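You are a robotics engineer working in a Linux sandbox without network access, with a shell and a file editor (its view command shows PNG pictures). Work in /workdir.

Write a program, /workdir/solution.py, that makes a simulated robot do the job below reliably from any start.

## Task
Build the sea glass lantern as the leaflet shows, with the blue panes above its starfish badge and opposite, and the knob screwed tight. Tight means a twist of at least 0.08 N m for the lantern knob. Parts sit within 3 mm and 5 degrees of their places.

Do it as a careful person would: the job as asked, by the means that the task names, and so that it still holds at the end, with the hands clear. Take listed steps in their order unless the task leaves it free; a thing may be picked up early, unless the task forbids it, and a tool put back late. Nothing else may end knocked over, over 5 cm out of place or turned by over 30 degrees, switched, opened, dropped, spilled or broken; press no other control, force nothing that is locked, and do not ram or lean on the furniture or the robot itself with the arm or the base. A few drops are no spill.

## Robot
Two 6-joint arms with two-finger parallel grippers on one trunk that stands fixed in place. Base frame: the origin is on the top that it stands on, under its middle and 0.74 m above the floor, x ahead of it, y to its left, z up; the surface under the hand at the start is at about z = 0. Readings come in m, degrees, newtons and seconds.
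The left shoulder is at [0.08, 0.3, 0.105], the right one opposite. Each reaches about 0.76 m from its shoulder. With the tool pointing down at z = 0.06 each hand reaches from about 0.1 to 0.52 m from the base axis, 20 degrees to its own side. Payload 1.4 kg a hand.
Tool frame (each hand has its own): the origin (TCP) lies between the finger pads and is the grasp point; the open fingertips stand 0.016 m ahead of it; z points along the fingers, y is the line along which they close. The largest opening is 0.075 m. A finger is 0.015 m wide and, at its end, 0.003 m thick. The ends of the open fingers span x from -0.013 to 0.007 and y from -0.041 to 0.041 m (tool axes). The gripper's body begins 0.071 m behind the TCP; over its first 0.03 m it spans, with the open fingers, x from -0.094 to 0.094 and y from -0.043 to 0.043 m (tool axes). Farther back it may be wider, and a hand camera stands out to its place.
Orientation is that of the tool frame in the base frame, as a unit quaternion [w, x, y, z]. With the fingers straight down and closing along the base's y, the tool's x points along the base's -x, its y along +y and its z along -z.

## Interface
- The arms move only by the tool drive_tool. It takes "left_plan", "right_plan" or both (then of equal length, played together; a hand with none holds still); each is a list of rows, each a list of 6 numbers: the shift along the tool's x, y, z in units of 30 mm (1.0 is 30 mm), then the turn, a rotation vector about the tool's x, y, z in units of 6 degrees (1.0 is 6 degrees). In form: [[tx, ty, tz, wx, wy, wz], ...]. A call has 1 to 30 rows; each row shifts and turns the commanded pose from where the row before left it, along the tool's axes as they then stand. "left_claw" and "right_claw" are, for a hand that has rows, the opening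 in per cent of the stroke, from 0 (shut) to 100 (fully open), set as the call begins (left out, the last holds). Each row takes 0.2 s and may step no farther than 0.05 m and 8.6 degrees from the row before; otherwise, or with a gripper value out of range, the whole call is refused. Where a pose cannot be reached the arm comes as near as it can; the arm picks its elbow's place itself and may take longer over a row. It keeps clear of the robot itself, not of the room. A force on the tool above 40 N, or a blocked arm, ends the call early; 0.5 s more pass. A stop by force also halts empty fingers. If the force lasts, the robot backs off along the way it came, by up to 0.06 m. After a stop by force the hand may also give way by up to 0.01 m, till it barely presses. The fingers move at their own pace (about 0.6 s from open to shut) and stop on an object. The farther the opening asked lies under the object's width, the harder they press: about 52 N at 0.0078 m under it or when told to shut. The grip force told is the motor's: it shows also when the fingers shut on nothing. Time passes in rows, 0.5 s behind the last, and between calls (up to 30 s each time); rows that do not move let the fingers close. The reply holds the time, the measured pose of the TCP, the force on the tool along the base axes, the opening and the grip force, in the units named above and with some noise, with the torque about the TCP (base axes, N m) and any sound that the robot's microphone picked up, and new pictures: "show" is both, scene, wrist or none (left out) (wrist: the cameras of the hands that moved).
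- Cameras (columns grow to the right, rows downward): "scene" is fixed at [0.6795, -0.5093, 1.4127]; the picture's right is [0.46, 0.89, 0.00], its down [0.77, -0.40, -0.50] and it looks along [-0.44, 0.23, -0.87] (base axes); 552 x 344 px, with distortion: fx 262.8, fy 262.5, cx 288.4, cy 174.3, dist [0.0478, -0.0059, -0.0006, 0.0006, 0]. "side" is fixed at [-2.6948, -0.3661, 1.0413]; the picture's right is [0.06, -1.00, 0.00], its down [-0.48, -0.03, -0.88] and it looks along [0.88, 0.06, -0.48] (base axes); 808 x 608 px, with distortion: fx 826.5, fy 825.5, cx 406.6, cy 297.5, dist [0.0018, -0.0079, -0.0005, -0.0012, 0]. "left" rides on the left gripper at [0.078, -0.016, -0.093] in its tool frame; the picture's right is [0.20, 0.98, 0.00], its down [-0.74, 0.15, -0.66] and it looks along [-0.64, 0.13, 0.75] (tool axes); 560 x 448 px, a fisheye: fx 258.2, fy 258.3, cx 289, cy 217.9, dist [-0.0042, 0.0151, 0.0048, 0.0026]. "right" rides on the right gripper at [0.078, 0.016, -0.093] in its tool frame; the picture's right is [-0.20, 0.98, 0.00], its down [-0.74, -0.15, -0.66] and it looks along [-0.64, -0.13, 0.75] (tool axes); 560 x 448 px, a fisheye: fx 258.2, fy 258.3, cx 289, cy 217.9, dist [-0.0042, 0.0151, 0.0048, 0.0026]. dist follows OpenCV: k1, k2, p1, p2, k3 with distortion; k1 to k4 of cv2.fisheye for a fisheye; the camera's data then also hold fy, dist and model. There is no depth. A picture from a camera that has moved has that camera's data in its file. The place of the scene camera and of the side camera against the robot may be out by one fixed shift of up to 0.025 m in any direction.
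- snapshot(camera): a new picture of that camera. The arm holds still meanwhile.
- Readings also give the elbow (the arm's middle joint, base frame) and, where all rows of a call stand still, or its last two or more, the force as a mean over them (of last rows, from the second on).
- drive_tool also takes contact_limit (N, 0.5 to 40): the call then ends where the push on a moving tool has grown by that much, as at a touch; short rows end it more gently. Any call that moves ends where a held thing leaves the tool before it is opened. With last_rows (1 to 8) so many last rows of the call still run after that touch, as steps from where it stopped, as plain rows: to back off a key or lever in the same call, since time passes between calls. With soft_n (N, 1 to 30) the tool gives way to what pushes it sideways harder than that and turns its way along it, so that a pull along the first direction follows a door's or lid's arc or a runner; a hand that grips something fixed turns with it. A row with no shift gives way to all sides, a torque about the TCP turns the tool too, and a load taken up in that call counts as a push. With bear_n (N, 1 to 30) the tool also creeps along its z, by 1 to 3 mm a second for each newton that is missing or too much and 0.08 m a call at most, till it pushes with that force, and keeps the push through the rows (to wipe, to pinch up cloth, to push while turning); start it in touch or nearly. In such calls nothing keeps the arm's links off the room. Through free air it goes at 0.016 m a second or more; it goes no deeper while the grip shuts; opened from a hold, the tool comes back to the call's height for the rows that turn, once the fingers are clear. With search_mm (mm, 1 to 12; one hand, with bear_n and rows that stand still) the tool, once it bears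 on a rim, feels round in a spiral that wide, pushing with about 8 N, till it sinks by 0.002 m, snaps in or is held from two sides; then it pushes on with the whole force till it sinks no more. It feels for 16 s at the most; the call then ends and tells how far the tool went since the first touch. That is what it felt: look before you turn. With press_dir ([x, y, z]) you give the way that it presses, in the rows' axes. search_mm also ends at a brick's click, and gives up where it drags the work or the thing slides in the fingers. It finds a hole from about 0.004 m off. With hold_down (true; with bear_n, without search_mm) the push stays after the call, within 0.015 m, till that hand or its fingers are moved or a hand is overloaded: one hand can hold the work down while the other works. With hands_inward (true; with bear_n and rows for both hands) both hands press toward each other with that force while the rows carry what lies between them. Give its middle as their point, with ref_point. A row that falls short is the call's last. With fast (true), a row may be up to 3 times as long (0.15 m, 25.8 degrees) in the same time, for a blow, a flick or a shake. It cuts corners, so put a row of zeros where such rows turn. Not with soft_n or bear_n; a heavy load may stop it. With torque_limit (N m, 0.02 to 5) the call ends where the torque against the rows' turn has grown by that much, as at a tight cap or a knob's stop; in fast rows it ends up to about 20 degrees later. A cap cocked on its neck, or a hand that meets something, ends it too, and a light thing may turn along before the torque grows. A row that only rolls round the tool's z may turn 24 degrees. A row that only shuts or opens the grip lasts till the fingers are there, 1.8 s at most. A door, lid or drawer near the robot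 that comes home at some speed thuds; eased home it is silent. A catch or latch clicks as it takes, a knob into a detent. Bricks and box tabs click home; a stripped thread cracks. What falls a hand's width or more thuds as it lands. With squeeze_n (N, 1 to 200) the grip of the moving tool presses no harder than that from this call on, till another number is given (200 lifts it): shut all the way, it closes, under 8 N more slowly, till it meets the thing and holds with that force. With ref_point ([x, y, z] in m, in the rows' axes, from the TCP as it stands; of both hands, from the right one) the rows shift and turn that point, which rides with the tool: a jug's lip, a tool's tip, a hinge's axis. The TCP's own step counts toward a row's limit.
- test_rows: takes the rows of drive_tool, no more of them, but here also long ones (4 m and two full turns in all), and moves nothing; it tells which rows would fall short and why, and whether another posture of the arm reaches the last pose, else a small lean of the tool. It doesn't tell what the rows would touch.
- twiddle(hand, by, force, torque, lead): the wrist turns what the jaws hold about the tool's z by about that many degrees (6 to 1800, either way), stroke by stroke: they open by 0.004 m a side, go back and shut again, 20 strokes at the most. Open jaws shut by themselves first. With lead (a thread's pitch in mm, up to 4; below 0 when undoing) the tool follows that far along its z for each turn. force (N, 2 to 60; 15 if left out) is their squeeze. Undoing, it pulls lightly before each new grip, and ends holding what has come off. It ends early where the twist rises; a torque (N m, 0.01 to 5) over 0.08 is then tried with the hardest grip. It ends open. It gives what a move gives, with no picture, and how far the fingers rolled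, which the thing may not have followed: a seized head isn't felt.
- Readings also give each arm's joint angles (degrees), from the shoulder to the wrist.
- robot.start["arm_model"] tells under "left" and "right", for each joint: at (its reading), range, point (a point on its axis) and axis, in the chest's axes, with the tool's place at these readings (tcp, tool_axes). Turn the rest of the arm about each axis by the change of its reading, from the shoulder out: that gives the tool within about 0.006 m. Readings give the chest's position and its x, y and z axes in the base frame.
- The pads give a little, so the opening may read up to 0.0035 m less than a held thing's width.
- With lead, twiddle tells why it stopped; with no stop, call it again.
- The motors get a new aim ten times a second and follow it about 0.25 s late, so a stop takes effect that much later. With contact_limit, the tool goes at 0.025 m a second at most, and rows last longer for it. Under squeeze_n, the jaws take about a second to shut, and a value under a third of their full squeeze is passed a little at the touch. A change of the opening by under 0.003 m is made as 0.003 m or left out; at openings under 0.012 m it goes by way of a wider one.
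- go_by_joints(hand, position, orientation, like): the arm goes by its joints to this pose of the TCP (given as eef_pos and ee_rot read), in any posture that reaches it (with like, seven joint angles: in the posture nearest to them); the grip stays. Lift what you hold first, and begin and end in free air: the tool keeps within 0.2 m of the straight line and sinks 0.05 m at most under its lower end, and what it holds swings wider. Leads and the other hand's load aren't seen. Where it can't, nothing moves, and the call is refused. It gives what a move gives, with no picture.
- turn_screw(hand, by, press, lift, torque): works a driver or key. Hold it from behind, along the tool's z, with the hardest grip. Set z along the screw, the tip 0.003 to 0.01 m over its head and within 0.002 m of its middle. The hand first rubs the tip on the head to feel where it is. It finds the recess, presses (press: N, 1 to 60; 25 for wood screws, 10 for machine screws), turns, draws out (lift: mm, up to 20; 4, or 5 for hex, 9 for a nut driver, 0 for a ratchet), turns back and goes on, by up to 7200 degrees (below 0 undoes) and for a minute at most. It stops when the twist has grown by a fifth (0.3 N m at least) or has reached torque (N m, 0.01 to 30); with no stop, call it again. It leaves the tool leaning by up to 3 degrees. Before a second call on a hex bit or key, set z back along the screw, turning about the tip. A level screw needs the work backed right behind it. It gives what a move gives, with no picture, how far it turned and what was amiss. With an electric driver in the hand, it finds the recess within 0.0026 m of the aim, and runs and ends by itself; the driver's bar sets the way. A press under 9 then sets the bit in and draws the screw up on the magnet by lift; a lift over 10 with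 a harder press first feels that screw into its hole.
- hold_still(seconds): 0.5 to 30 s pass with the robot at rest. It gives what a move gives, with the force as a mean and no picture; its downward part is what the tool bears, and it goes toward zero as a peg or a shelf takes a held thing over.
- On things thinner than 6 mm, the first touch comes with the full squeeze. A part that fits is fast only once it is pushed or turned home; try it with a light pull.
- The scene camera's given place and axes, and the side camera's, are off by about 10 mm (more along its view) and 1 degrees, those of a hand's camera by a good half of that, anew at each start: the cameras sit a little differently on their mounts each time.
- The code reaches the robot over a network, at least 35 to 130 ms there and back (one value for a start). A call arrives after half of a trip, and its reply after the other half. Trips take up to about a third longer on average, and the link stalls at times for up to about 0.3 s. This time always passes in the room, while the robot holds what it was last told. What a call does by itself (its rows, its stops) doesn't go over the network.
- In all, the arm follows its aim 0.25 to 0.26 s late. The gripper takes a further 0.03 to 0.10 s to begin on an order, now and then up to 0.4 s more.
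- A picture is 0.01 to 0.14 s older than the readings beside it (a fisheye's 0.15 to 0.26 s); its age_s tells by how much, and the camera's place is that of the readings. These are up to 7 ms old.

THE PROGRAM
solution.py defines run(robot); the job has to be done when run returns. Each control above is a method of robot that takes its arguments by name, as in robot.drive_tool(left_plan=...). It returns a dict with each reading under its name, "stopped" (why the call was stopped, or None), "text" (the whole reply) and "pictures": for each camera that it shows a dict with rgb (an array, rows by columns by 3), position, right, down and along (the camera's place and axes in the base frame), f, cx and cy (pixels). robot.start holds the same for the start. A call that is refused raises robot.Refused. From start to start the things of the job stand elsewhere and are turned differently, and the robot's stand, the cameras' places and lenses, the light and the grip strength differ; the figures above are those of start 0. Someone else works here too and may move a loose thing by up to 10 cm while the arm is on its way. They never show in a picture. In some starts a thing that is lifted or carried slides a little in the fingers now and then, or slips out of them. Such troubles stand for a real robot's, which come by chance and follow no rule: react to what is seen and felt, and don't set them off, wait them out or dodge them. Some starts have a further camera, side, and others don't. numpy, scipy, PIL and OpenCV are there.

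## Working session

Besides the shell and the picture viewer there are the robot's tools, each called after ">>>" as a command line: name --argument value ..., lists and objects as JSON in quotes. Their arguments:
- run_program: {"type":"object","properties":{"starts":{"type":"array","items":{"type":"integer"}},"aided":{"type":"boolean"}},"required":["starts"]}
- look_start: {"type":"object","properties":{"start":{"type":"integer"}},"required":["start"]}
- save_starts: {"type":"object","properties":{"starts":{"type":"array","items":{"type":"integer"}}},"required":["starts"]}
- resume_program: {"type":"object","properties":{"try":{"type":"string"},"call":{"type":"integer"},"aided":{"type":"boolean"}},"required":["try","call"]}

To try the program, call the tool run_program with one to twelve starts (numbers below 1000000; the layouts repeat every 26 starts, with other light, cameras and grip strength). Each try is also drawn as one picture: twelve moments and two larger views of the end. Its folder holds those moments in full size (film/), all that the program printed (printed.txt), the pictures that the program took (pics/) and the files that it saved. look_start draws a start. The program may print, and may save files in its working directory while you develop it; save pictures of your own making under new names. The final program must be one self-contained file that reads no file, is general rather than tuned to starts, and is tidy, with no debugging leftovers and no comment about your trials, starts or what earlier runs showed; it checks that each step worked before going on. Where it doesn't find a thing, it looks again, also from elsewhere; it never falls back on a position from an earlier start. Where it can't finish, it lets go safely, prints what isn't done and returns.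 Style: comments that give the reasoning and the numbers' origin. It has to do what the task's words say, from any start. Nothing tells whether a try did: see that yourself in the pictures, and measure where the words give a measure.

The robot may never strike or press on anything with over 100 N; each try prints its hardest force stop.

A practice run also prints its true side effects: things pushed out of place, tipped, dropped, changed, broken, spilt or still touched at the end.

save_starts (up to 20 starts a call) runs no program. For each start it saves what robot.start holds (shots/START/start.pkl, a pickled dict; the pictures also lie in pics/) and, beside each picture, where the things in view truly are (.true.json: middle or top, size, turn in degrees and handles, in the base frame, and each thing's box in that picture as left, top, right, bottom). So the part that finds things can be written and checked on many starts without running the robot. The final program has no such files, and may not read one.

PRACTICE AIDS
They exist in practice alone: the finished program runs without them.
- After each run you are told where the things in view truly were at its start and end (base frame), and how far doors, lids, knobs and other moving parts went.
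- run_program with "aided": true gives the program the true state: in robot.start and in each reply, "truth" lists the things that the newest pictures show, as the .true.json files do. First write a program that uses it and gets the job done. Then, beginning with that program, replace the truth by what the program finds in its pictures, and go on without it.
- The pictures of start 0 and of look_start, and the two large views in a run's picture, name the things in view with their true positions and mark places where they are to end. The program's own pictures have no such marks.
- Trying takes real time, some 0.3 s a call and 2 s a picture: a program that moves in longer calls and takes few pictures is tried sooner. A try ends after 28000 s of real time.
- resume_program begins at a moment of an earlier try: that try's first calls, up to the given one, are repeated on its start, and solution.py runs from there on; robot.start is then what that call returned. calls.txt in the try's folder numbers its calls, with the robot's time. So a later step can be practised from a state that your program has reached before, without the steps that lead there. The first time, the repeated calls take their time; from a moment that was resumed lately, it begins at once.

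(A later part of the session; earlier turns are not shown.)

```bash
cd /workdir && cat src/h_search.py src/i_world.py
```

```text
# ----------------------------------------------------------------------------------------------
# Searching pictures for a shape whose place is not known.
# ----------------------------------------------------------------------------------------------

SMALL = 0.05        # the radius under which a thing counts as small


def sphere_points(count):
    z = 1 - (2 * np.arange(count) + 1) / count
    a = np.arange(count) * np.pi * (3 - 5 ** 0.5)
    return np.c_[np.sqrt(1 - z * z) * np.cos(a), np.sqrt(1 - z * z) * np.sin(a), z]


class View:
    """A picture made ready for a search: the camera's pose, its colours, and what is not yet
    covered by known things (shape, pose)."""

    def __init__(self, picture, camera, white, covers):
        self.picture, self.back = picture, inv(camera).astype(np.float32)
        self.colours = picture.colours(white)
        self.soft = cv2.GaussianBlur(picture.channels, (0, 0), 1.2)
        steps = np.linalg.norm(np.gradient(self.soft, axis=(0, 1)), axis=(0, 3))
        steps = cv2.dilate(steps * picture.valid, np.ones((25, 25), np.uint8))
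        self.busy = steps / (steps + 8)
        self.free = picture.valid.copy()
        for shape, T in covers:
            for hull, _ in shape.solids:
                triangles = hull.points[hull.simplices]
                X = apply(self.back @ T, np.vstack([hull.points, triangles.mean(1),
                                                    *(triangles + triangles[:, [1, 2, 0]]) / 2]))
                X = X[X[:, 2] > 0.1 * np.linalg.norm(X, axis=1)]
                if len(X) > 2:
                    rim = cv2.convexHull(picture.project(X).astype(np.int32))
                    cv2.fillConvexPoly(self.free, rim, 0)

    def agreement(self, X, paints):
        """For sets of spots in the camera's axes: how well they show their colours, and how much
        that counts, by the share of them that is in sight."""
        pixels = self.picture.project(X.astype(np.float32))
        free = self.picture.at(self.free, pixels)
        x, y = np.moveaxis((pixels * free[..., None]).astype(int), 2, 0)
        return (self.colours[y, x, paints] * free).sum(1) / (free.sum(1) + 1e-6), free.mean(1) ** 2


class Template:
    """What a shape looks like from each side: coloured spots, and edges with the way across."""
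    SIDES = sphere_points(160)
    COUNT = 40

    def __init__(self, shape):
        self.shape = shape
        size = (len(self.SIDES), self.COUNT)
        self.made = np.zeros(size[0], bool)
        self.spots, self.edges, self.across = np.zeros((3, *size, 3), np.float32)
        self.paints, self.dark = np.zeros((2, *size), int)

    def make(self, k):
        shape, side, random = self.shape, self.SIDES[k], np.random.default_rng(k)
        eye = shape.middle + 0.35 * side
        points, normals, paints = (a[:600] for a in shape.skin)
        chance = np.maximum(normals @ side, 0) * ~shape.hides(eye, points, -0.15 * MM)
        # Each colour gets its say, however little of it there is.
        chance /= np.sqrt(np.bincount(paints, chance)[paints] + 1)
        pick = random.choice(len(points), self.COUNT, p=chance / chance.sum())
        self.spots[k], self.paints[k] = points[pick], paints[pick]
        points, tangents, dark, _ = shape.edges(eye)
        across = np.cross(tangents, side)
        seen = np.flatnonzero(~shape.hides(eye, points, -0.15 * MM) & (np.linalg.norm(across, axis=1) > 0.3))
        pick = seen[np.linspace(0, len(seen) - 1, self.COUNT).astype(int)] if len(seen) else 0
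        self.edges[k], self.across[k] = points[pick], unit(across[pick])
        self.dark[k] = np.sign((across[pick] * dark[pick]).sum(-1))
        self.made[k] = True

    def rate(self, views, poses, width=None):
        """How well the colours agree, for each pose; with a width, times how much the picture
        changes over that width across the edges."""
        total, weight = np.zeros((2, len(poses)))
        for view in views:
            picture, T = view.picture, view.back @ poses.astype(np.float32)
            middle = apply(T, self.shape.middle)
            side = (-(middle[:, None] @ T[:, :3, :3])[:, 0] @ self.SIDES.T.astype(np.float32)).argmax(1)
            for k in np.unique(side[~self.made[side]]):
                self.make(k)
            value, share = view.agreement(apply(T, self.spots[side]), self.paints[side])
            if width:
                one, two = (picture.project(apply(T, self.edges[side] + e * self.across[side]))
                            for e in (width, -width))
                both = picture.at(view.free, one) * picture.at(view.free, two)
                change = picture.at(view.soft, one) - picture.at(view.soft, two)
                size = np.linalg.norm(change, axis=2) * (change[..., 0] * self.dark[side] <= 0)
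                value *= (both * size / (size + 30)).sum(1) / (both.sum(1) + 4)
            total, weight = total + share * value, weight + share
        return total / (weight + 0.25)


def scatter(random, poses, middle, shift_mm, turn_deg):
    """The poses, each shifted along and turned about the table's axes at random."""
    moved = poses.copy()
    turn = Rotation.from_rotvec(random.normal(size=(len(poses), 3)) * turn_deg * DEG).as_matrix()
    moved[:, :3, :3] = turn @ poses[:, :3, :3]
    moved[:, :3, 3] += apply(poses, middle) - apply(moved, middle) \
        + random.normal(size=(len(poses), 3)) * shift_mm * MM
    return moved


def distinct(poses, scores, shape, count):
    """The best poses, none of them near a better one."""
    marks = apply(poses, [shape.middle, shape.middle + shape.radius * EZ / 2])
    left, chosen = np.argsort(-scores), []
    while len(left) and len(chosen) < count:
        chosen.append(left[0])
        left = left[np.linalg.norm(marks[left] - marks[left[0]], axis=2).max(1) > shape.radius / 3]
    return poses[chosen], scores[chosen]


def grid_step(shape):
    return float(np.clip(shape.radius / 6, 6 * MM, 16 * MM))


def likely_places(views, shape, rests, grid, count):
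    """Sifts a grid of places (rows, columns, 3) with spots taken from all resting poses."""
    random = np.random.default_rng(0)
    points, normals, paints = (a[:400] for a in shape.skin)
    poses = rests[random.integers(len(rests), size=len(points))]
    up = np.argsort(-(poses[:, 2, :3] * normals).sum(1) + random.random(len(points)))[:20]
    spots = (poses[up, :3, :3] @ points[up, :, None])[..., 0] + poses[up, :3, 3]
    places = grid.reshape(-1, 3)
    total, weight = np.zeros((2, len(places)))
    for view in views:
        middles = view.picture.project(apply(view.back, places + spots.mean(0)))
        near = np.flatnonzero(np.abs(middles - view.picture.centre).max(1) < 300)
        value, share = view.agreement(apply(view.back, places[near, None] + spots), paints[up])
        if shape.radius < SMALL:
            # Walls and glare have pale colours too, but no sharp edges.
            value *= view.picture.at(view.busy, middles[near])
        total[near] += share * value
        weight[near] += share
    score = (total / (weight + 0.25)).reshape(grid.shape[:2]).astype(np.float32)
    if shape.radius < SMALL:
        # No one patch may crowd out the others: only its best place and those around count.
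        patch = np.ones((5, 5), np.uint8)
        score = cv2.dilate(score * (score == cv2.dilate(score, np.ones((7, 7), np.uint8))), patch)
    return places[np.argsort(-score.ravel())[:count]]


def search(views, shape, grid, aslant):
    """The likeliest few poses of a shape that rests on one of the grid's places. aslant(poses)
    tells by how many degrees it may lean there."""
    template, random = Template(shape), np.random.default_rng(0)
    step_mm = grid_step(shape) / MM
    step_deg = np.clip(1.3 * grid_step(shape) / shape.radius / DEG, 10, 30)
    rests = np.array([shape.resting(yaw, tilt) for tilt in shape.tilts for yaw in
                      np.arange(0, max(shape.period, 1) if tilt % 180 == 0 else 360, step_deg)])
    places = likely_places(views, shape, rests, grid, min(1200, 20000 // len(rests)))
    poses = np.tile(rests, (len(places), 1, 1))
    poses[:, :3, 3] += np.repeat(places, len(rests), 0)
    scores = np.concatenate([template.rate(views, part, 0.5 * step_mm * MM)
                             for part in np.array_split(poses, len(poses) // 2000 + 1)])
    seeds = distinct(poses, scores, shape, 24)[0]
    for share in (0.6, 0.5, 0.3, 0.2):
        turns = np.outer(aslant(seeds), (1, 1, 0)) + step_deg * EZ
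        poses, turns = (np.repeat(a, 1600 // len(seeds), 0) for a in (seeds, turns))
        poses = scatter(random, poses, shape.middle, share * np.array([step_mm, step_mm, 4]),
                        share * turns).reshape(len(seeds), -1, 4, 4)
        poses[:, 0] = seeds
        width = max(2, 0.7 * share * step_mm) * MM
        scores = template.rate(views, poses.reshape(-1, 4, 4), width).reshape(len(seeds), -1)
        seeds, scores = distinct(poses[np.arange(len(seeds)), scores.argmax(1)], scores.max(1),
                                 shape, max(6, len(seeds) * 2 // 3))
    return seeds, scores


# ----------------------------------------------------------------------------------------------
# The world as the right hand's camera shows it. The fixed cameras are too far off to help: a
# pixel of theirs is 3 to 5 mm, and the fits have 0.2 mm of play.
# ----------------------------------------------------------------------------------------------

def camera_pose(data):
    axes = np.transpose([data["right"], data["down"], data["along"]])
    return pose(data["position"], Rotation.from_matrix(axes).as_matrix())


def slack(thing, shift_mm, turn_deg):
    """The covariance of a shift, and of a turn about the thing's middle."""
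    A = adjoint(shift(*thing.shape.middle))
    return A @ spread(shift_mm, turn_deg) @ A.T


class Shot:
    """A picture, with the joint angles and the hand's shape that go with it."""

    def __init__(self, picture, q, hand):
        self.picture, self.q, self.hand = picture, q, hand


class World:
    def __init__(self, start):
        self.belief = Belief()
        self.chain = Chain(start, "right")
        self.tool = Tool(self.belief, self.chain, self.chain.read(start))
        data = start["pictures"]["right"]
        mount = inv(reading_pose(start, "right")) @ camera_pose(data)
        self.camera = Thing(self.belief, "camera", None, self.tool, mount,
                            spread(np.array([3.5, 5, 5]), 0.45))
        self.hand = Thing(self.belief, "hand", None, self.tool, cov=spread(0.1, 0.3))
        self.things = []
        self.floors = []                # (thing, half sizes, height) of tops that things stand on
        self.white = (1.03, 1.0, 0.92)  # warm room light, till the base's top tells better
        self.note(start)
        # The fingers show in every picture, and tell how the camera sits on its mount.
        self.track(self.hand, self.shot(start))

    def note(self, reply):
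        self.tool.stand_at(self.chain.read(reply))
        self.hand.shape = hand_shape(round(reply["right_grip_width"] / MM, 1))

    def shot(self, reply):
        return Shot(Picture(reply["pictures"]["right"]), self.tool.q, self.hand.shape)

    def add(self, name, shape, *where):
        self.things.append(Thing(self.belief, name, shape, *where))
        return self.things[-1]

    # Following things that are known.

    def standing(self, back, shot, but):
        """The shapes that may hide a thing, with their poses in the camera's axes."""
        hand = inv(self.camera.local) @ self.hand.local
        return [(shot.hand, hand)] * (but is not self.hand) + [
            (thing.shape, hand @ thing.local if thing.parent is self.hand else back @ thing.pose())
            for thing in self.things if thing is not but]

    def track(self, thing, shot, budged=None):
        """Learns from the thing's edges in a picture. If they match poorly where they are
        expected, it is also tried that the thing has budged, by about this covariance."""
        T, H = self.belief.relation(self.camera, thing)
        cov = H @ self.belief.cov @ H.T
        others = self.standing(inv(self.camera.pose()), shot, thing)
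        fit = Fit(shot.picture, thing.shape, T, cov, others)
        if budged is not None and fit.seen > 8 and fit.match < 0.9:
            wide = Fit(shot.picture, thing.shape, T, cov + budged, others)
            if wide.match > max(0.7, fit.match + 0.08) and wide.score > 1.1 * fit.score + 4:
                thing.loosen(budged)
                fit = wide
        if fit.seen > 8 and fit.match > 0.55:
            fit.teach(self.belief, H)
        thing.fit = fit
        return fit

    def observe(self, shot, doubted=()):
        """Follows all things, the best known first, as they pin down the camera for the rest."""
        def doubt(thing):
            H = self.belief.relation(self.camera, thing)[1]
            return thing in doubted, np.trace((H @ self.belief.cov @ H.T)[3:, 3:]) * thing.shape.rough
        for thing in sorted(self.things, key=doubt):
            self.track(thing, shot, slack(thing, 4, 5) if thing in doubted else None)

    def replay(self, things, shots):
        """Follows these things through earlier pictures."""
        now = self.tool.q
        for shot in shots:
            self.tool.stand_at(shot.q)
            for thing in things:
                self.track(thing, shot)
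        self.tool.stand_at(now)

    # Finding things.

    def floor(self, points):
        """The height of the table, board or base under each point."""
        height = np.zeros(len(points))
        for thing, half, top in self.floors:
            inside = (np.abs(apply(inv(thing.pose()), points)[:, :2]) < half).all(1)
            height[inside] = top
        return height

    def view(self, shot, sought=None):
        flat = [thing for thing, _, top in self.floors if top <= BOARD * MM]
        tool = self.tool.pose_at(shot.q)
        covers = [(thing.shape, tool @ thing.local if thing.parent is self.hand else thing.pose())
                  for thing in self.things if thing is not sought and thing not in flat]
        return View(shot.picture, tool @ self.camera.local, self.white, covers + [(shot.hand, tool)])

    def leaning(self, shape, T, sought):
        """Whether a thing at this pose lies across a step or against another thing."""
        corners = apply(T, shape.corners)
        around = np.vstack([corners + 3 * MM * np.array([x, y, 0]) for x, y in CORNERS])
        if not shape.loose:
            return False
        return np.ptp(self.floor(around)) > 0 or any(
            thing.shape.distance(apply(inv(thing.pose()), corners + (0, 0, 2 * MM))).min() < 0
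            for thing in self.things if thing is not sought and thing.shape.radius < 0.1)

    def doubt(self, shape, T, sought, shift_mm):
        """The covariance of a pose that a search has given."""
        A = adjoint(inv(T) @ shift(*apply(T, shape.middle)))
        turn = np.clip(0.25 / shape.radius, 2, 10)
        tilt = turn if self.leaning(shape, T, sought) else 2
        return A @ spread(shift_mm, np.array([tilt, tilt, turn])) @ A.T

    def seek(self, shape, shots, sought=None, near=None, least=0.55):
        """The pose at which the pictures show the shape, anywhere within the arm's reach or near
        a point, and the pictures in the order of how well they show it; None if they don't."""
        views, step = [self.view(shot, sought) for shot in shots], grid_step(shape)
        if near is None:
            x, y = np.meshgrid(np.arange(-0.1, 0.72, step), np.arange(-0.5, 0.6, step))
        else:
            x, y = np.meshgrid(*[np.arange(-0.13, 0.13, step)] * 2)
        places = np.c_[x.ravel(), y.ravel(), 0 * x.ravel()]
        places[:, :2] += (self.chain.points[0] if near is None else near)[:2]
        places[:, 2] = self.floor(places)

        def aslant(poses):
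            return [min(20, 0.7 / shape.radius) if self.leaning(shape, T, sought) else 1.5
                    for T in poses]

        best, found = 0.0, None
        for seed, score in list(zip(*search(views, shape, places.reshape(*x.shape, 3), aslant)))[:6]:
            cov = self.doubt(shape, seed, sought, 3 + shape.radius / (40 * MM))
            fits = [Fit(shot.picture, shape, view.back @ seed, cov,
                        self.standing(view.back, shot, sought)) for shot, view in zip(shots, views)]
            seen = np.array([fit.seen / np.linalg.norm(fit.pose[:3, 3]) for fit in fits]) + 1e-9
            match = seen @ [fit.match for fit in fits] / seen.sum()
            # Some 40 per cent of the edge points find a step by chance.
            worth = score * match * sum(max(fit.score - 0.6 * fit.seen, 0) for fit in fits) ** 0.5
            debug("  seed", seed[:3, 3].round(3), "tilt %.0f colour %.2f match %.2f worth %.2f" % (angle_between(seed[:3, 2], EZ), score, match, worth))
            if match > least and worth > max(best, 1.0):
                order = np.argsort(-seen * [fit.match for fit in fits])
                best, found = worth, (seed, [shots[k] for k in order])
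        return found

    def settle(self, thing):
        """A thing that lies wholly on one top, nearly as it would rest there, does rest there."""
        T, shape = thing.pose(), thing.shape
        tilt = angle_between(T[:3, 2], EZ)
        rest = min(shape.tilts, key=lambda rest: abs(rest - tilt))
        if abs(tilt - rest) > 12 or self.leaning(shape, T, thing):
            return
        middle = apply(T, shape.middle)
        turn = spin(rest - tilt, unit(np.cross(EZ, T[:3, 2])))
        level = shift(*middle) @ turn @ shift(*-middle) @ T
        level[2, 3] -= apply(level, shape.corners)[:, 2].min()
        level[2, 3] += self.floor(middle[None])[0] if shape.loose else 0
        if abs(level[2, 3] - T[2, 3]) < 8 * MM + 0.2 * shape.radius:
            A = adjoint(inv(level) @ shift(*apply(level, shape.middle)))
            if rest % 180:      # on its side it may still roll, and its shape is known less well
                cov = A @ spread(np.array([500, 500, 0.6]), np.array([2, 2, 200])) @ A.T \
                    + spread(0, np.array([0, 0, 200 * (shape.period == 0)]))
            else:
                cov = A @ spread(np.array([500, 500, 0.2]), np.array([0.1, 0.1, 200])) @ A.T
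            thing.confine(None, level, cov)

    def place(self, thing, found, riders=()):
        """Puts a thing where it was found, and refines that with the pictures that show it."""
        T, shots = found
        thing.put(None, T, self.doubt(thing.shape, T, thing, 4 + thing.shape.radius / (8 * MM)))
        self.replay([thing, *riders], shots[:1])
        if not thing.shape.loose:
            self.settle(thing)
        self.replay([thing, *riders], shots[1:])

    def samples(self, thing, points, normal, shots):
        """The pixels at points of one of the thing's faces, in the pictures that show that face,
        and how well they agree with each colour."""
        rgb, colours = [], []
        for shot in shots:
            view = self.view(shot, thing)
            T = view.back @ thing.pose()
            X = apply(T, points)
            seen = -unit(X) @ T[:3, :3] @ normal > 0.2
            for shape, place in self.standing(view.back, shot, thing):
                seen &= ~shape.hides(inv(place)[:3, 3], apply(inv(place), X), 2 * MM)
            pixels = shot.picture.project(X[seen])
            pixels = pixels[shot.picture.at(shot.picture.valid, pixels) > 0]
            rgb.append(shot.picture.at(shot.picture.rgb, pixels))
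            colours.append(shot.picture.at(view.colours, pixels))
        return np.vstack(rgb), dict(zip(COLOURS, np.vstack(colours).T))
```

```bash
cd /workdir && cat src/j_plan.py src/k_arm.py src/l_kit.py
```

```text
# ----------------------------------------------------------------------------------------------
# Planning. The arm does not keep clear of the room by itself.
# ----------------------------------------------------------------------------------------------

def thin(points, cell):
    return points[np.unique(np.floor(points / cell), axis=0, return_index=True)[1]]


@lru_cache(None)
def hand_probe(opening):
    """Balls (x, y, z, radius) in the tool's axes that cover the hand; coarser far from the tips."""
    shape = hand_shape(opening)
    points = np.vstack([shape.corners, shape.points, shape.skin[0]])
    zones = ((-20, 20, 5, 0), (-62.5, -20, 11, 2), (-200, -62.5, 20, 7))
    balls = []
    for low, high, cell, radius in zones:
        own = thin(points[(points[:, 2] >= low * MM) & (points[:, 2] < high * MM)], cell * MM)
        balls.append(np.c_[own, np.full(len(own), radius * MM)])
    camera = [(86, 18, -102, 30), (55, 10, -100, 22), (25, 5, -92, 20)]
    return np.vstack(balls + [np.array(camera) * MM])


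class Planner:
    def __init__(self, world, start):
        self.world, self.chain, self.tool = world, world.chain, world.tool
        # Room is left for corrections, and the elbow stays off its stretch (at 14 degrees).
        self.limits = self.chain.limits + (2.5, -2.5)
        self.limits[2, 0] = 24
        self.limits[4] = 15, 165
        mast = Shape()
        mast.drum((45, 0), (45, 110))
        mast.drum((30, 0), (30, 900))
        other = Shape()
        other.block((-115, 115), (-65, 65), (-260, 25))
        self.fixed = [(mast.finish(), np.eye(4)), (other.finish(), reading_pose(start, "left"))]
        random = np.random.default_rng(0)
        self.resorts = self.solve(np.array([
            self.stance(*random.uniform((-60, 0.18, 0.17, 10, -30), (90, 0.42, 0.33, 60, 30)))
            for _ in range(300)]))
        self.resorts = self.resorts[0][self.resorts[1]]

    def stance(self, azimuth, reach, height, tilt, roll):
        """A tool pose about the arm's first axis, with the fingers leaning outward by tilt."""
        return shift(*self.chain.points[0, :2]) @ spin(azimuth) @ shift(reach, 0, height) \
            @ spin(180 - tilt, EY) @ spin(roll)

    def solve(self, targets, guess=None, leeway=0.0):
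        """The joint readings that put the true tool at each pose, and which poses it reaches."""
        if guess is None:
            guess = np.tile([0.0, 25, 80, 50, 90, 0], (len(targets), 1))
            away = apply(targets, (-0.044, 0, -0.17)) - self.chain.points[0]
            guess[:, 0] = np.arctan2(away[:, 1], away[:, 0]) / DEG
        q, reached = self.chain.solve(targets, guess, self.tool.mount, self.limits + (-8, 8))
        q = q - self.tool.bend(q - self.tool.bend(q))
        return q, reached & (self.spare(q) > -leeway)

    def spare(self, q):
        """How far the joints are from their limits, in degrees."""
        return np.minimum(q - self.limits[:, 0], self.limits[:, 1] - q).min(-1)

    def obstacles(self, ignore=()):
        return self.fixed + [(thing.shape, thing.pose()) for thing in self.world.things
                             if thing.parent is not self.world.hand and thing not in ignore]

    def clearance(self, q, opening, obstacles, load=None):
        """For each row of q, how far the arm stays from the table and the obstacles, up to
        30 mm. The load is a shape with its pose in the hand."""
        T, joints, _ = self.chain.links(q + self.tool.bend(q), self.tool.mount)
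        balls = hand_probe(round(opening / MM))
        if load is not None:
            points = apply(load[1], load[0].cloud)
            balls = np.vstack([balls, np.c_[points, np.zeros(len(points))]])
        # The wrist's two motors and the forearm.
        links = [joints[:, 4]] + [joints[:, 3] + s * (joints[:, 2] - joints[:, 3])
                                  for s in np.linspace(0, 1, 6)]
        points = np.concatenate([apply(T, balls[:, :3]), np.stack(links, 1)], 1).astype(np.float32)
        radii = np.r_[balls[:, 3], [0.05] * len(links)].astype(np.float32)
        lows = points[..., 2] - radii
        room = np.minimum(lows.min(1), 30 * MM)
        for shape, place in obstacles:
            corners = apply(place, shape.corners)
            rows, columns = np.nonzero(lows < corners[:, 2].max() + 30 * MM)
            own = apply(inv(place).astype(np.float32), points[rows, columns])
            box = np.maximum(shape.low - own, own - shape.high).max(1) - radii[columns]
            near = box < room[rows]
            if near.any():
                gap = np.maximum(shape.distance(own[near]) - radii[columns[near]], box[near])
                np.minimum.at(room, rows[near], gap)
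        return room

    def line(self, a, b, degrees=2.0):
        return np.linspace(a, b, int(np.abs(b - a).max() / degrees) + 2)

    def path(self, start, goal, opening, load=None, margin=15 * MM):
        """Joint angles to go through, along straight lines in joint space; None if none is free.
        Near its ends a way needs only as much room as the ends have themselves."""
        obstacles = self.obstacles()
        ends = np.array([start, goal])
        tips = self.tool.pose_at(ends)[:, :3, 3]
        at_ends = self.clearance(ends, opening, obstacles, load)

        def free(a, b):
            way = self.line(a, b)
            far = np.linalg.norm(self.tool.pose_at(way)[:, None, :3, 3] - tips, axis=2)
            need = np.minimum((at_ends - 0.5 * MM + 0.1 * far).min(1), margin)
            return all((self.clearance(way[part], opening, obstacles, load) >= need[part]).all()
                       for part in (slice(2, None, 4), slice(None)) if len(way[part]))

        if free(start, goal):
            return [goal]
        # Otherwise by way of poses above the ends, or of the resorts high over the table.
        above = np.array([shift(z=up) @ T @ spin(lean, EY) @ shift(z=-back)
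                          for T in self.tool.pose_at(ends) for up in (0.02, 0.05, 0.09, 0.14)
                          for lean in (0, -15, -30) for back in (0, 0.04)])
        above, reached = self.solve(above)
        nodes = np.vstack([above[reached], self.resorts])
        nodes = nodes[self.clearance(nodes, opening, obstacles, load) > 0.6 * margin]
        nodes = np.vstack([ends, nodes])
        weights = np.array([1, 1, 1, 0.7, 0.6, 0.4])
        lengths = np.linalg.norm((nodes[:, None] - nodes) * weights, axis=2) + 8
        lengths[0, 1] = lengths[1, 0] = 0
        passed = set()
        for _ in range(250):
            before = dijkstra(lengths, indices=0, return_predecessors=True)[1]
            if before[1] < 0:
                break
            route = [1]
            while route[0]:
                route.insert(0, before[route[0]])
            for a, b in zip(route, route[1:]):
                if (a, b) not in passed and not free(nodes[a], nodes[b]):
                    lengths[a, b] = lengths[b, a] = 0
                    break
                passed.add((a, b))
            else:
                return list(nodes[route[1:]])
        return None


# ----------------------------------------------------------------------------------------------
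# Driving the right arm.
# ----------------------------------------------------------------------------------------------

class Trouble(Exception):
    """A step did not go as it should."""


class Arm:
    # By how many degrees friction keeps each joint behind its command (measured).
    LAG = np.array([0.1, 0.2, 0.2, 0.5, 0.45, 0.55])

    def __init__(self, robot, world, planner):
        self.robot, self.world, self.planner = robot, world, planner
        self.chain, self.tool = world.chain, world.tool
        self.aim = self.tool.q.copy()       # the joint angles of the commanded pose
        self.droop = np.zeros(6)            # where the joints would rest, from it, without friction
        self.reply = robot.start
        self.held = None

    @property
    def opening(self):
        return self.reply["right_grip_width"]

    @property
    def load(self):
        return self.held and (self.held.shape, self.held.local)

    def send(self, rows, **options):
        """One call. After a stop or a guided push the robot aims at where it stands."""
        self.reply = self.robot.drive_tool(right_plan=np.round(rows, 5).tolist(), **options)
        self.world.note(self.reply)
        if self.reply["stopped"] or "bear_n" in options or "soft_n" in options:
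            self.aim = self.tool.q.copy()
        debug_call(self, rows, options)
        return self.reply["stopped"]

    def run(self, aims, rest=0, **options):
        """Commands these joint angles, one for each row, and then stands for some rows."""
        poses = self.chain.links(np.vstack([self.aim, *aims]))[0]
        rows = [to_twist(inv(a) @ b) / np.repeat([30 * MM, 6 * DEG], 3)
                for a, b in zip(poses, poses[1:])] + [np.zeros(6)] * rest
        for first in range(0, len(rows), 30):
            if len(aims):
                self.aim = aims[min(first + 30, len(aims)) - 1]
            last = first + 30 >= len(rows)
            stopped = self.send(rows[first:first + 30],
                                **{k: v for k, v in options.items() if last or k != "show"})
            if stopped:
                return stopped
        return None

    def follow(self, route, pace=35 * MM, rest=1, **options):
        """Goes along straight lines in joint space, leading each joint by its lag."""
        aims, at = [], self.tool.q
        lead = self.aim + self.droop - at
        for goal in route:
            way = self.chain.links(np.linspace(at, goal, 9))[0]
            steps = np.array([to_twist(inv(a) @ b) for a, b in zip(way, way[1:])])
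            count = 8 * max(np.linalg.norm(steps[:, :3], axis=1).max() / pace,
                            np.linalg.norm(steps[:, 3:], axis=1).max() / min(6 * DEG, pace / 0.2))
            moves = np.abs(goal - at) > 0.08
            lead = np.where(moves, self.LAG * np.sign(goal - at), lead)
            count = max(int(np.ceil(count)), int(np.abs(goal - at).max() / 10) + 1)
            aims += list(np.linspace(at, goal, count + 1)[1:] + lead - self.droop)
            far, at = np.abs(goal - at) > 1.5, goal
        stopped = self.run(aims, rest, **options)
        if not stopped and "contact_limit" not in options:
            self.droop += 0.6 * far * (self.tool.q - at)
        return stopped

    def straight(self, goal, step=10 * MM):
        """The joint angles along a straight line to a pose of the tool."""
        start = self.tool.pose()
        twist = to_twist(inv(start) @ goal)
        count = int(max(np.linalg.norm(twist[:3]) / step, np.linalg.norm(twist[3:]) / (4 * DEG))) + 1
        route, reached = self.planner.solve(
            np.array([blend(start, goal, (k + 1) / count) for k in range(count)]), self.tool.q, 2.0)
        if not reached.all():
            raise Trouble("the arm cannot go straight there")
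        return route

    def slide(self, goal, pace=12 * MM, **options):
        return self.follow(self.straight(goal, pace), 1.2 * pace, **options)

    def travel(self, goal, opening=None, **options):
        """Goes to joint angles by a free way; empty fingers take the opening on the way."""
        wide = max(self.opening, opening or 0)
        for margin in (20 * MM, 10 * MM):
            route = self.planner.path(self.tool.q, goal, wide, self.load, margin)
            if route is not None:
                break
        else:
            raise Trouble("no free way")
        if opening is not None:
            options["right_claw"] = self.claw(opening)
        if self.follow(route, **options):
            raise Trouble("stopped on the way: %s" % self.reply["stopped"])

    def claw(self, opening):
        return float(np.clip(100 * opening / STROKE, 0, 100))

    def set_fingers(self, opening, **options):
        self.run([], 2, right_claw=self.claw(opening), **options)

    def shot(self):
        """The picture of the last call, or a new one."""
        pictures = self.reply.get("pictures") or {}
        if "right" not in pictures:
            self.run([], 1, show="wrist")
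        return self.world.shot(self.reply)

    def look(self, *doubted):
        shot = self.shot()
        self.world.observe(shot, doubted)
        debug_look(self, shot)
        return shot


# ----------------------------------------------------------------------------------------------
# Finding the kit.
# ----------------------------------------------------------------------------------------------

# Stances (azimuth, reach, height, tilt, roll) from which the camera sees all that the arm can
# reach. They lie high over the tallest part, so they are safe before anything has been seen.
SURVEY = [(-15, 0.22, 0.18, 12, 0), (25, 0.24, 0.18, 12, 0), (65, 0.22, 0.18, 12, 0),
          (45, 0.33, 0.21, 28, 20), (15, 0.33, 0.21, 28, 0), (-10, 0.38, 0.21, 28, -20)]
SECOND_SURVEY = [(-45, 0.28, 0.2, 22, 0), (0, 0.3, 0.2, 22, 25), (35, 0.17, 0.17, 5, 0),
                 (85, 0.2, 0.18, 12, 0), (65, 0.33, 0.21, 28, 0), (-25, 0.42, 0.22, 35, 0)]


class Kit:
    """The things on the bench. The base's axes are turned so that its badge faces along -y."""

    def __init__(self, world, arm):
        self.world, self.arm = world, arm
        self.shots, self.surveys = [], [SURVEY, SECOND_SURVEY]
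        self.survey()
        self.base = self.insist("base", self.find_base)
        self.insist("starfish badge", self.find_badge)
        self.find("leaflet", leaflet_shape(), needed=False)
        # Large things first: once known, they are masked out in the search for the others.
        self.roof = self.find("roof", roof_shape())
        self.frame = self.find("top frame", frame_shape())
        self.panes = self.find_board("pane", PANE_RACKS, pane_shape("glass"), PANE_SEATS)
        self.posts = self.find_board("post", POST_RACKS, post_shape(), POST_SEATS)
        self.holder = self.find("candle holder", holder_shape())
        self.candle = self.find("candle", candle_shape())
        self.knob = self.find("knob", knob_shape())
        for thing in (self.roof, self.frame, self.holder, self.candle, self.knob):
            world.settle(thing)
        self.sort_panes()

    def survey(self):
        arm, planner = self.arm, self.arm.planner
        stances = np.array([planner.stance(*stance) for stance in self.surveys.pop(0)])
        route = planner.solve(stances)[0]
        if not self.shots:
            # Up first, then round.
            rise = planner.stance(arm.tool.q[0], 0.26, 0.185, 15, 0)
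            arm.follow(planner.solve(rise[None])[0], rest=0, right_claw=arm.claw(8 * MM))
        for q in route:
            arm.travel(q, rest=3, show="wrist")
            self.shots.append(arm.look())

    def insist(self, name, attempt, needed=True):
        """What the attempt finds in the pictures so far, or else in more from elsewhere."""
        while True:
            found = attempt()
            if found or (not self.surveys and not needed):
                return found
            if not self.surveys:
                raise Trouble("the %s is not to be seen" % name)
            self.survey()

    def find_base(self):
        # Till the base has shown how the arm errs, the pictures are too far apart to be joined.
        world, shape = self.world, base_shape()
        for shot in self.shots[1:] + self.shots[:1]:
            found = world.seek(shape, [shot], least=0.8)
            if found:
                base = world.add("base", shape)
                order = sorted(self.shots, key=lambda other: np.abs(other.q - shot.q).sum())
                world.place(base, (found[0], order))
                world.floors.append((base, (68 * MM, 68 * MM), DECK * MM))
                spots = MM * np.array([(x, y, DECK) for x in (-55, -35, 0, 35, 55) for y in (-36, 36)])
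                white = np.median(world.samples(base, spots, EZ, self.shots)[0], 0)
                world.white = white / white[1]
                return base
        return None

    def find_badge(self):
        """The badge is a blue plate, 40 mm wide, round the starfish in the middle of one side."""
        spots = MM * np.array([(x, -68, z) for x in (-15, -11, 11, 15) for z in (19, 23, 27)])
        for turn in (spin(90 * k) for k in range(4)):
            blue = self.world.samples(self.base, apply(turn, spots), -turn[:3, 1], self.shots)[1]["blue"]
            if blue.sum() > 0.4 * (len(blue) + 5):
                self.base.turn(turn)
                return True
        return False

    def find(self, name, shape, needed=True):
        found = self.insist(name, lambda: self.world.seek(shape, self.shots), needed)
        if found:
            thing = self.world.add(name, shape)
            self.world.place(thing, found)
            return thing
        return None

    def find_board(self, name, racks, shape, seats):
        """A board is sought together with the four parts that stand in its racks."""
        world = self.world
        found = self.insist(name + " board",
                            lambda: world.seek(board_shape(racks, shape, seats), self.shots))
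        board = world.add(name + " board", board_shape(racks))
        parts = [world.add(name, shape, board, seat, spread(np.array([1.5, 0.7, 0.3]), 1))
                 for seat in seats]
        world.place(board, found, parts)
        world.floors.append((board, (130 * MM, 120 * MM), BOARD * MM))
        return parts

    def sort_panes(self):
        spots = MM * np.array([(x, 0, z) for x in range(-32, 33, 8) for z in range(30, 88, 8)])
        blueness = []
        for pane in self.panes:
            faces = [self.world.samples(pane, spots, side * EY, self.shots)[1] for side in (-1, 1)]
            blue, green = (sum(face[colour].sum() for face in faces) for colour in ("blue", "green"))
            blueness.append((blue + 1) / (blue + green + 2))
        debug("blueness", np.round(blueness, 2))
        for rank, k in enumerate(np.argsort(blueness)):
            colour = "green" if rank < 2 else "blue"
            self.panes[k].name, self.panes[k].shape = colour + " pane", pane_shape(colour)
```

```bash
cd /workdir && cat src/m_grip.py src/n_job.py src/z_debug.py exp/x1.py build.py
```

```text
# ----------------------------------------------------------------------------------------------
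# Ways to hold each part, and the choice among them.
# ----------------------------------------------------------------------------------------------

def grip(tilt, lowest, along=0.0, across=0.0):
    """The hand in a part's axes: closing along y, leaning by tilt, with the fingers' lowest point
    at a height and their tips' middle at x = along, y = across (mm)."""
    T = spin(180 - tilt, EY)
    tips = apply(T, MM * np.array([(7, 0, 16), (-13, 0, 16)]))
    return shift(along * MM - apply(T, (0, 0, 6 * MM))[0], across * MM,
                 lowest * MM - tips[:, 2].min()) @ T


def round_grip(tilt, middle):
    """As grip, for any tilt: the pads close on a round part's axis, at this height (mm)."""
    return shift(z=middle * MM) @ spin(180 - tilt, EY) @ shift(2 * MM, 0, -9 * MM)


class Handling:
    """grips: (hand in the part's axes, cost). width: of the part between the pads; gap: how much
    wider they open; squeeze (N); lift: how far it must go straight up to be free; entry: how far
    above its seat it first meets the lantern."""

    def __init__(self, shape, grips, width, gap, squeeze, lift, entry):
        balls = hand_probe(round(width) + 4)
        grips = [(T, cost) for T, cost in grips
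                 if (shape.distance(apply(T, balls[:, :3])) > balls[:, 3] / 2).all()]
        self.grips = np.array([T for T, _ in grips])
        self.costs = np.array([cost for _, cost in grips], float)
        self.width, self.open, self.squeeze = width * MM, (width + gap) * MM, squeeze
        self.lift, self.entry = lift * MM, entry * MM


HOLDER = Handling(holder_shape(), [(grip(tilt, 8), abs(tilt) / 10) for tilt in (-20, -10, 0, 10, 20, 30)],
                  50, 22, 25, 15, 6)
CANDLE = Handling(candle_shape(), [(grip(tilt, 23), abs(tilt) / 10) for tilt in range(-50, 61, 10)],
                  38, 26, 20, 15, 19)
POST = Handling(post_shape(), [(grip(tilt, low), tilt / 20 + (96 - low) / 20)
                 for tilt in range(20, 76, 3) for low in (96, 86)], 18, 24, 40, 24, 18.4)
PANE = Handling(pane_shape("glass"), [(grip(tilt, low), abs(tilt) / 30 + (70 - low) / 30)
                 for tilt in range(-50, 66, 5) for low in (70, 60, 50, 40)], 4, 18, 30, 22, 94)
FRAME = Handling(frame_shape(), [(grip(tilt, 1.5, 0, 48 * side), abs(tilt) / 15)
                  for tilt in range(-30, 46, 5) for side in (-1, 1)], 24, 20, 50, 15, 10)
ROOF = Handling(roof_shape(), [(grip(tilt, 36), abs(tilt) / 15) for tilt in range(-30, 56, 5)],
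                35.2, 26, 40, 15, 9)
KNOB = Handling(knob_shape(), [(grip(tilt, 9), abs(tilt - 35) / 15) for tilt in range(20, 56, 5)],
                27, 26, 20, 15, 9)


def turns_of(shape):
    return np.array([spin(a) for a in np.arange(0, 360, shape.period or 15)])


def rate_grips(planner, thing, T, handling, rise, floor=(0.0,)):
    """The cost of each (turn, grip) for a part at pose T that also has to be carried `rise`
    straight up from there. The hand may let go at any of the heights in `floor`; the height
    chosen is returned too."""
    hands = (T @ turns_of(thing.shape)[:, None] @ handling.grips).reshape(-1, 4, 4)
    obstacles = planner.obstacles([thing])
    cost, let_go = np.full(len(hands), np.inf), np.zeros(len(hands))
    top, reached = planner.solve(shift(z=rise) @ hands)
    left = np.flatnonzero(reached)
    room = np.full(len(hands), 0.0)
    room[left] = planner.clearance(top[left], handling.width, obstacles)
    left = left[room[left] > 1 * MM]
    for height in floor:
        if not len(left):
            break
        q, reached = planner.solve(shift(z=height) @ hands[left], top[left])
        gap = np.min([room[left]] + [planner.clearance(q, opening, obstacles)
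                                     for opening in (handling.width, handling.open)], 0)
        spare = np.minimum(planner.spare(q), planner.spare(top[left]))
        own = 0.06 * np.maximum(10 - spare, 0) ** 2 + 0.12 * np.maximum(6 - gap / MM, 0) ** 2 \
            + 0.15 * height / MM + 0.002 * np.abs(q[:, 4:] - (90, 0)).sum(1)
        better = reached & (gap > 0.5 * MM) & (own < cost[left])
        cost[left[better]], let_go[left[better]] = own[better], height
        left = left[~(reached & (gap > 4 * MM))]
    return cost.reshape(-1, len(handling.grips)), let_go.reshape(-1, len(handling.grips))


class Job:
    def __init__(self, robot):
        self.world = World(robot.start)
        self.planner = Planner(self.world, robot.start)
        self.arm = Arm(robot, self.world, self.planner)
        self.kit = Kit(self.world, self.arm)

    def aside(self, hand, opening, distance, load=None):
        """A pose from which the open hand can go straight to this one, or back."""
        planner, best, choice = self.planner, -np.inf, None
        obstacles = planner.obstacles()
        back = -hand[:3, 2]
        level = unit(back * (1, 1, 0))
        for k, way in enumerate((back, unit(back + EZ), EZ, unit(back + level))):
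            poses = np.array([shift(*way * d) @ hand for d in np.linspace(0, distance, 9)[1:]])
            q, reached = planner.solve(poses)
            room = planner.clearance(q, opening, obstacles)
            worth = min(room.min(), 5 * MM) + 0.2 * min(room[-1], 15 * MM) - 0.2 * MM * k
            if reached.all() and worth > best:
                best, choice = worth, (poses[-1], q[-1])
        if choice is None or best < 0:
            raise Trouble("no way to the grip")
        return choice

    def choose(self, thing, handling, seats, floor=(0.0,)):
        planner = self.planner
        pick = rate_grips(planner, thing, thing.pose(), handling, handling.lift)[0]
        best = None
        for seat in seats:
            T = self.kit.base.pose() @ seat
            place, let_go = rate_grips(planner, thing, T, handling, handling.entry + 6 * MM, floor)
            total = pick.min(0) + place.min(0) + handling.costs
            g = total.argmin()
            if best is None or total[g] < best[0]:
                turns, k = turns_of(thing.shape), place[:, g].argmin()
                best = total[g], turns[pick[:, g].argmin()], handling.grips[g], seat @ turns[k], let_go[k, g], seat
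        debug("choose", thing.name, "cost %.1f" % best[0], "tilt %.0f" % (angle_between(best[2][:3, 2], -EZ) * np.sign(best[2][0, 2])), "let go", best[4], "pickable", np.isfinite(pick.min(0)).sum())
        if not np.isfinite(best[0]):
            raise Trouble("no grip")
        return best[1:]

    def pick(self, thing, handling, turn, hold):
        arm, world = self.arm, self.world
        thing.turn(turn)
        arm.travel(self.aside(thing.pose() @ hold, handling.open, 45 * MM)[1], handling.open, rest=3, show="wrist")
        arm.look(thing)
        arm.slide(self.aside(thing.pose() @ hold, handling.open, 15 * MM)[0], rest=3, show="wrist")
        arm.look(thing)
        arm.slide(thing.pose() @ hold, 6 * MM)
        debug("grip miss", to_twist(inv(thing.pose() @ hold) @ world.tool.pose()) / np.repeat([MM, DEG], 3))
        arm.run([], 6, right_claw=0, squeeze_n=handling.squeeze)
        thing.hand_over(world.hand)
        arm.held = thing
        A = adjoint(thing.local @ np.eye(4))
        A = adjoint(inv(thing.local))
        thing.loosen(A @ spread(np.array([0.7, 2, 0.7]), np.array([2, 1, 2])) @ A.T)
        arm.slide(shift(z=handling.lift) @ world.tool.pose(), 6 * MM, rest=3, show="wrist")
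        arm.look(thing)
        debug("in hand", to_twist(hold @ thing.local) / np.repeat([MM, DEG], 3), "opening", arm.opening)

    def miss(self, thing, seat):
        T, H = self.world.belief.relation(self.kit.base, thing)
        sd = np.sqrt(np.diag(H @ self.world.belief.cov @ H.T)) / np.repeat([MM, DEG], 3)
        e = to_twist(inv(seat) @ T) / np.repeat([MM, DEG], 3)
        debug("   miss", e.round(1), "sd", sd.round(1))
        return e

    def hand_for(self, thing, seat, up):
        return self.kit.base.pose() @ shift(z=up) @ seat @ inv(self.world.hand.local @ thing.local)

    def insert(self, thing, handling, seat, let_go):
        arm, world = self.arm, self.world
        for up in (20, 14, 10, 6):
            q, reached = self.planner.solve(self.hand_for(thing, seat, handling.entry + up * MM)[None])
            if reached[0]:
                break
        arm.travel(q[0], rest=3, show="wrist")
        arm.look(thing)
        self.miss(thing, seat)
        for up in (4, 2.5):
            arm.slide(self.hand_for(thing, seat, handling.entry + up * MM), 5 * MM, rest=3, show="wrist")
            arm.look(thing)
            self.miss(thing, seat)
        stopped = arm.slide(self.hand_for(thing, seat, let_go - 3 * MM), 3 * MM, rest=3, show="wrist", contact_limit=10)
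        self.miss(thing, seat)
        arm.look(thing)
        e = self.miss(thing, seat)
        down = world.tool.pose()[:3, :3].T @ -EZ
        if e[2] > let_go / MM + 4:
            arm.run([], 3, bear_n=12, search_mm=4, press_dir=down.tolist(), show="wrist")
            arm.look(thing)
            e = self.miss(thing, seat)
        elif not let_go:
            arm.run([], 6, bear_n=15, press_dir=down.tolist(), show="wrist")
            arm.look(thing)
            e = self.miss(thing, seat)
        arm.set_fingers(handling.open)
        thing.hand_over(self.kit.base)
        arm.held = None
        if let_go:
            thing.put(self.kit.base, seat, spread(1, 1))
        thing.loosen(slack(thing, 1, 1))
        arm.slide(self.aside(world.tool.pose(), handling.open, 45 * MM)[0], rest=3, show="wrist")
        arm.look(thing)
        self.miss(thing, seat)

    def mount(self, thing, handling, seats, floor=(0.0,)):
        debug("=====", thing.name)
        turn, hold, seat, let_go, used = self.choose(thing, handling, seats, floor)
        self.pick(thing, handling, turn, hold)
        self.insert(thing, handling, seat, let_go)
        return used

    def build(self):
        kit, foot = self.kit, self.world.chain.points[0]
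        self.mount(kit.holder, HOLDER, [shift(z=DECK * MM)])
        self.mount(kit.candle, CANDLE, [shift(*kit.holder.local[:2, 3], (DECK + 3) * MM)])
        far = lambda T: -np.linalg.norm(T[:2, 3] - foot[:2])
        sockets = sorted((shift(x * PITCH * MM, y * PITCH * MM, 13.6 * MM) for x, y in CORNERS),
                         key=lambda seat: far(kit.base.pose() @ seat))
        for post, seat in zip(sorted(kit.posts, key=lambda post: far(post.pose())), sockets):
            self.mount(post, POST, [seat])
        for k, colour in ((2, "blue"), (0, "blue"), (1, "green"), (3, "green")):
            pane = max((p for p in kit.panes if p.name.startswith(colour) and p.parent is not kit.base), key=lambda p: far(p.pose()))
            self.mount(pane, PANE, [spin(90 * k) @ shift(0, -PITCH * MM, DECK * MM)], np.arange(0, 51, 10) * MM)
        self.mount(kit.frame, FRAME, [shift(z=126 * MM)])
        self.mount(kit.roof, ROOF, [shift(z=127 * MM)])
        self.mount(kit.knob, KNOB, [shift(z=179 * MM)])


def run(robot):
    try:
        Job(robot).build()
    except Trouble as trouble:
        print("not done:", trouble)
        debug("TROUBLE", trouble)


import time as _time
np.set_printoptions(precision=2, suppress=True, linewidth=200)
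_log = open("log.txt", "a")
_count = [0, 0]


def debug(*a):
    print(*a, file=_log, flush=True)


def debug_call(arm, rows, options):
    r = arm.reply
    _count[0] += 1
    text = [l for l in r["text"].split("\n") if l and not l.startswith(("left_", "right_", "chest", "time", "right joints", "left joints", "stops so"))]
    debug("  #%d t%.0f rows %d" % (_count[0], r["time"], len(rows)), " ".join("%s=%s" % (k[:7], v if not isinstance(v, float) else round(v, 1)) for k, v in options.items() if k not in ("show", "press_dir")),
          "F", np.array(r.get("right_mean force", r["right_ft_force"])).round(0), "w %.1f/%.0f" % (r["right_grip_width"] * 1e3, r["right_gripper_force"]), "dq", (arm.tool.q - arm.aim).round(1), " | ".join(dict.fromkeys(text))[:400])


def debug_look(arm, shot):
    _count[1] += 1
    im = cv2.resize(shot.picture.rgb[..., ::-1].astype("u1"), None, fx=2, fy=2, interpolation=cv2.INTER_CUBIC)
    line = ""
    for t in arm.world.things:
        f = t.fit
        if f.seen > 8:
            line += " %s %.2f" % (t.name.split()[-1][:5], f.match) + ("(%.1f)" % (np.linalg.norm(f.step[:3]) * 1e3) if np.linalg.norm(f.step[:3]) > 0.001 else "")
        if hasattr(f, "outline"):
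            for p, m in zip(f.outline.pixels, f.misses):
                cv2.circle(im, tuple(((p + 0.5) * 32 - 8).astype(int)), 16, (0, 255, 0) if abs(m) < 1 else (0, 0, 255), -1, cv2.LINE_AA, 4)
    cv2.imwrite("L%03d.jpg" % _count[1], im)
    debug("   L%d" % _count[1], line)
    import pickle
    pickle.dump(dict(call=_count[0], q=shot.q, camera=arm.world.camera.pose(), mount=arm.world.camera.local, opening=arm.opening, truth=arm.reply.get("truth"),
                     data={k: (np.asarray(v, "u1") if k == "rgb" else v) for k, v in arm.reply["pictures"]["right"].items()},
                     things=[(t.name, t.pose()) for t in arm.world.things]), open("L%03d.pkl" % _count[1], "wb"))
def run(robot):
    j = Job(robot); arm, world, kit = j.arm, j.world, j.kit
    foot = world.chain.points[0]
    far = lambda T: -np.linalg.norm(T[:2, 3] - foot[:2])
    sockets = sorted((shift(x * PITCH * MM, y * PITCH * MM, 13.6 * MM) for x, y in CORNERS), key=lambda seat: far(kit.base.pose() @ seat))
    post = sorted(kit.posts, key=lambda post: far(post.pose()))[-1]
    POST.costs += 3 * (POST.grips[:, 2, 3] > 0.098)
    turn, hold, seat, let_go, used = j.choose(post, POST, [sockets[1]])
    j.pick(post, POST, turn, hold)
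    def sync():
        T = world.chain.links(arm.tool.q)[0]
        x, y, z, w = Rotation.from_matrix(T[:3, :3]).as_quat()
        arm.aim = arm.tool.q.copy()
        arm.reply = robot.go_by_joints(hand="right", position=T[:3, 3].tolist(), orientation=[w, x, y, z])
        world.note(arm.reply); debug_call(arm, [], {"sync": 1})
    arm.travel(j.planner.solve(j.hand_for(post, seat, 0.045)[None])[0][0], rest=3, show="wrist")
    arm.look(post); j.miss(post, seat)
    sync()
    rs = np.random.default_rng(int(robot.start["right_eef_pos"][0] * 1e4))
    offs = [(0, 0)] + [tuple(r * np.array([np.cos(a), np.sin(a)])) for r, a in zip(rs.uniform(1, 3.5, 17), np.arange(17) * np.pi / 2 + rs.normal(size=17) * 0.2)]
    for dx, dy in offs:
        s2 = seat @ shift(dx * MM, dy * MM)
        arm.slide(j.hand_for(post, s2, 0.030), 5 * MM, rest=1)
        arm.slide(j.hand_for(post, s2, 0.0205), 3 * MM, rest=3, show="wrist")
        arm.look(post); e = j.miss(post, seat)
        d = arm.droop.copy()
        arm.slide(j.hand_for(post, s2, 0.008), 2.5 * MM, rest=3, show="wrist")
        arm.droop = d
        arm.look(post); f = j.miss(post, seat)
        debug("HOP", e[:3].round(1), e[3:].round(1), "->", f[:3].round(1), f[3:].round(1), np.round(arm.reply["right_mean force"]))
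        arm.slide(j.hand_for(post, s2, 0.030), 5 * MM, rest=1); arm.droop = d
    for k in range(4):
        arm.slide(j.hand_for(post, seat, 0.030), 5 * MM, rest=1)
        arm.slide(j.hand_for(post, seat, 0.0205), 3 * MM, rest=1)
        d = arm.droop.copy()
        arm.slide(j.hand_for(post, seat, 0.008), 2.5 * MM, rest=3); arm.droop = d
        if j.miss(post, seat)[2] < 12: break
    for up in (4, 0, -4, -10, -20, 5, 10, 15):
        arm.slide(j.hand_for(post, seat, up * MM), 2.5 * MM, rest=3, show="wrist"); arm.droop = d
        arm.look(post); f = j.miss(post, seat)
        debug("PUSH", up, f.round(1), np.round(arm.reply["right_mean force"]))
"""build.py [final|extra.py ...]: joins src/[a-y]_*.py into solution.py"""
import glob,sys,re
text=''.join(open(f).read() for f in sorted(glob.glob('/workdir/src/[a-y]_*.py')))
if sys.argv[1:]==['final']:
    text=''.join(l for l in text.splitlines(True) if not re.match(r'\s*debug(_\w+)?\(',l))
else:
    text+=open('/workdir/src/z_debug.py').read()+''.join('\n\n'+open(f).read() for f in sys.argv[1:])
compile(text,'solution.py','exec')
open('/workdir/solution.py','w').write(text)
print(len(text.splitlines()),'lines')
```

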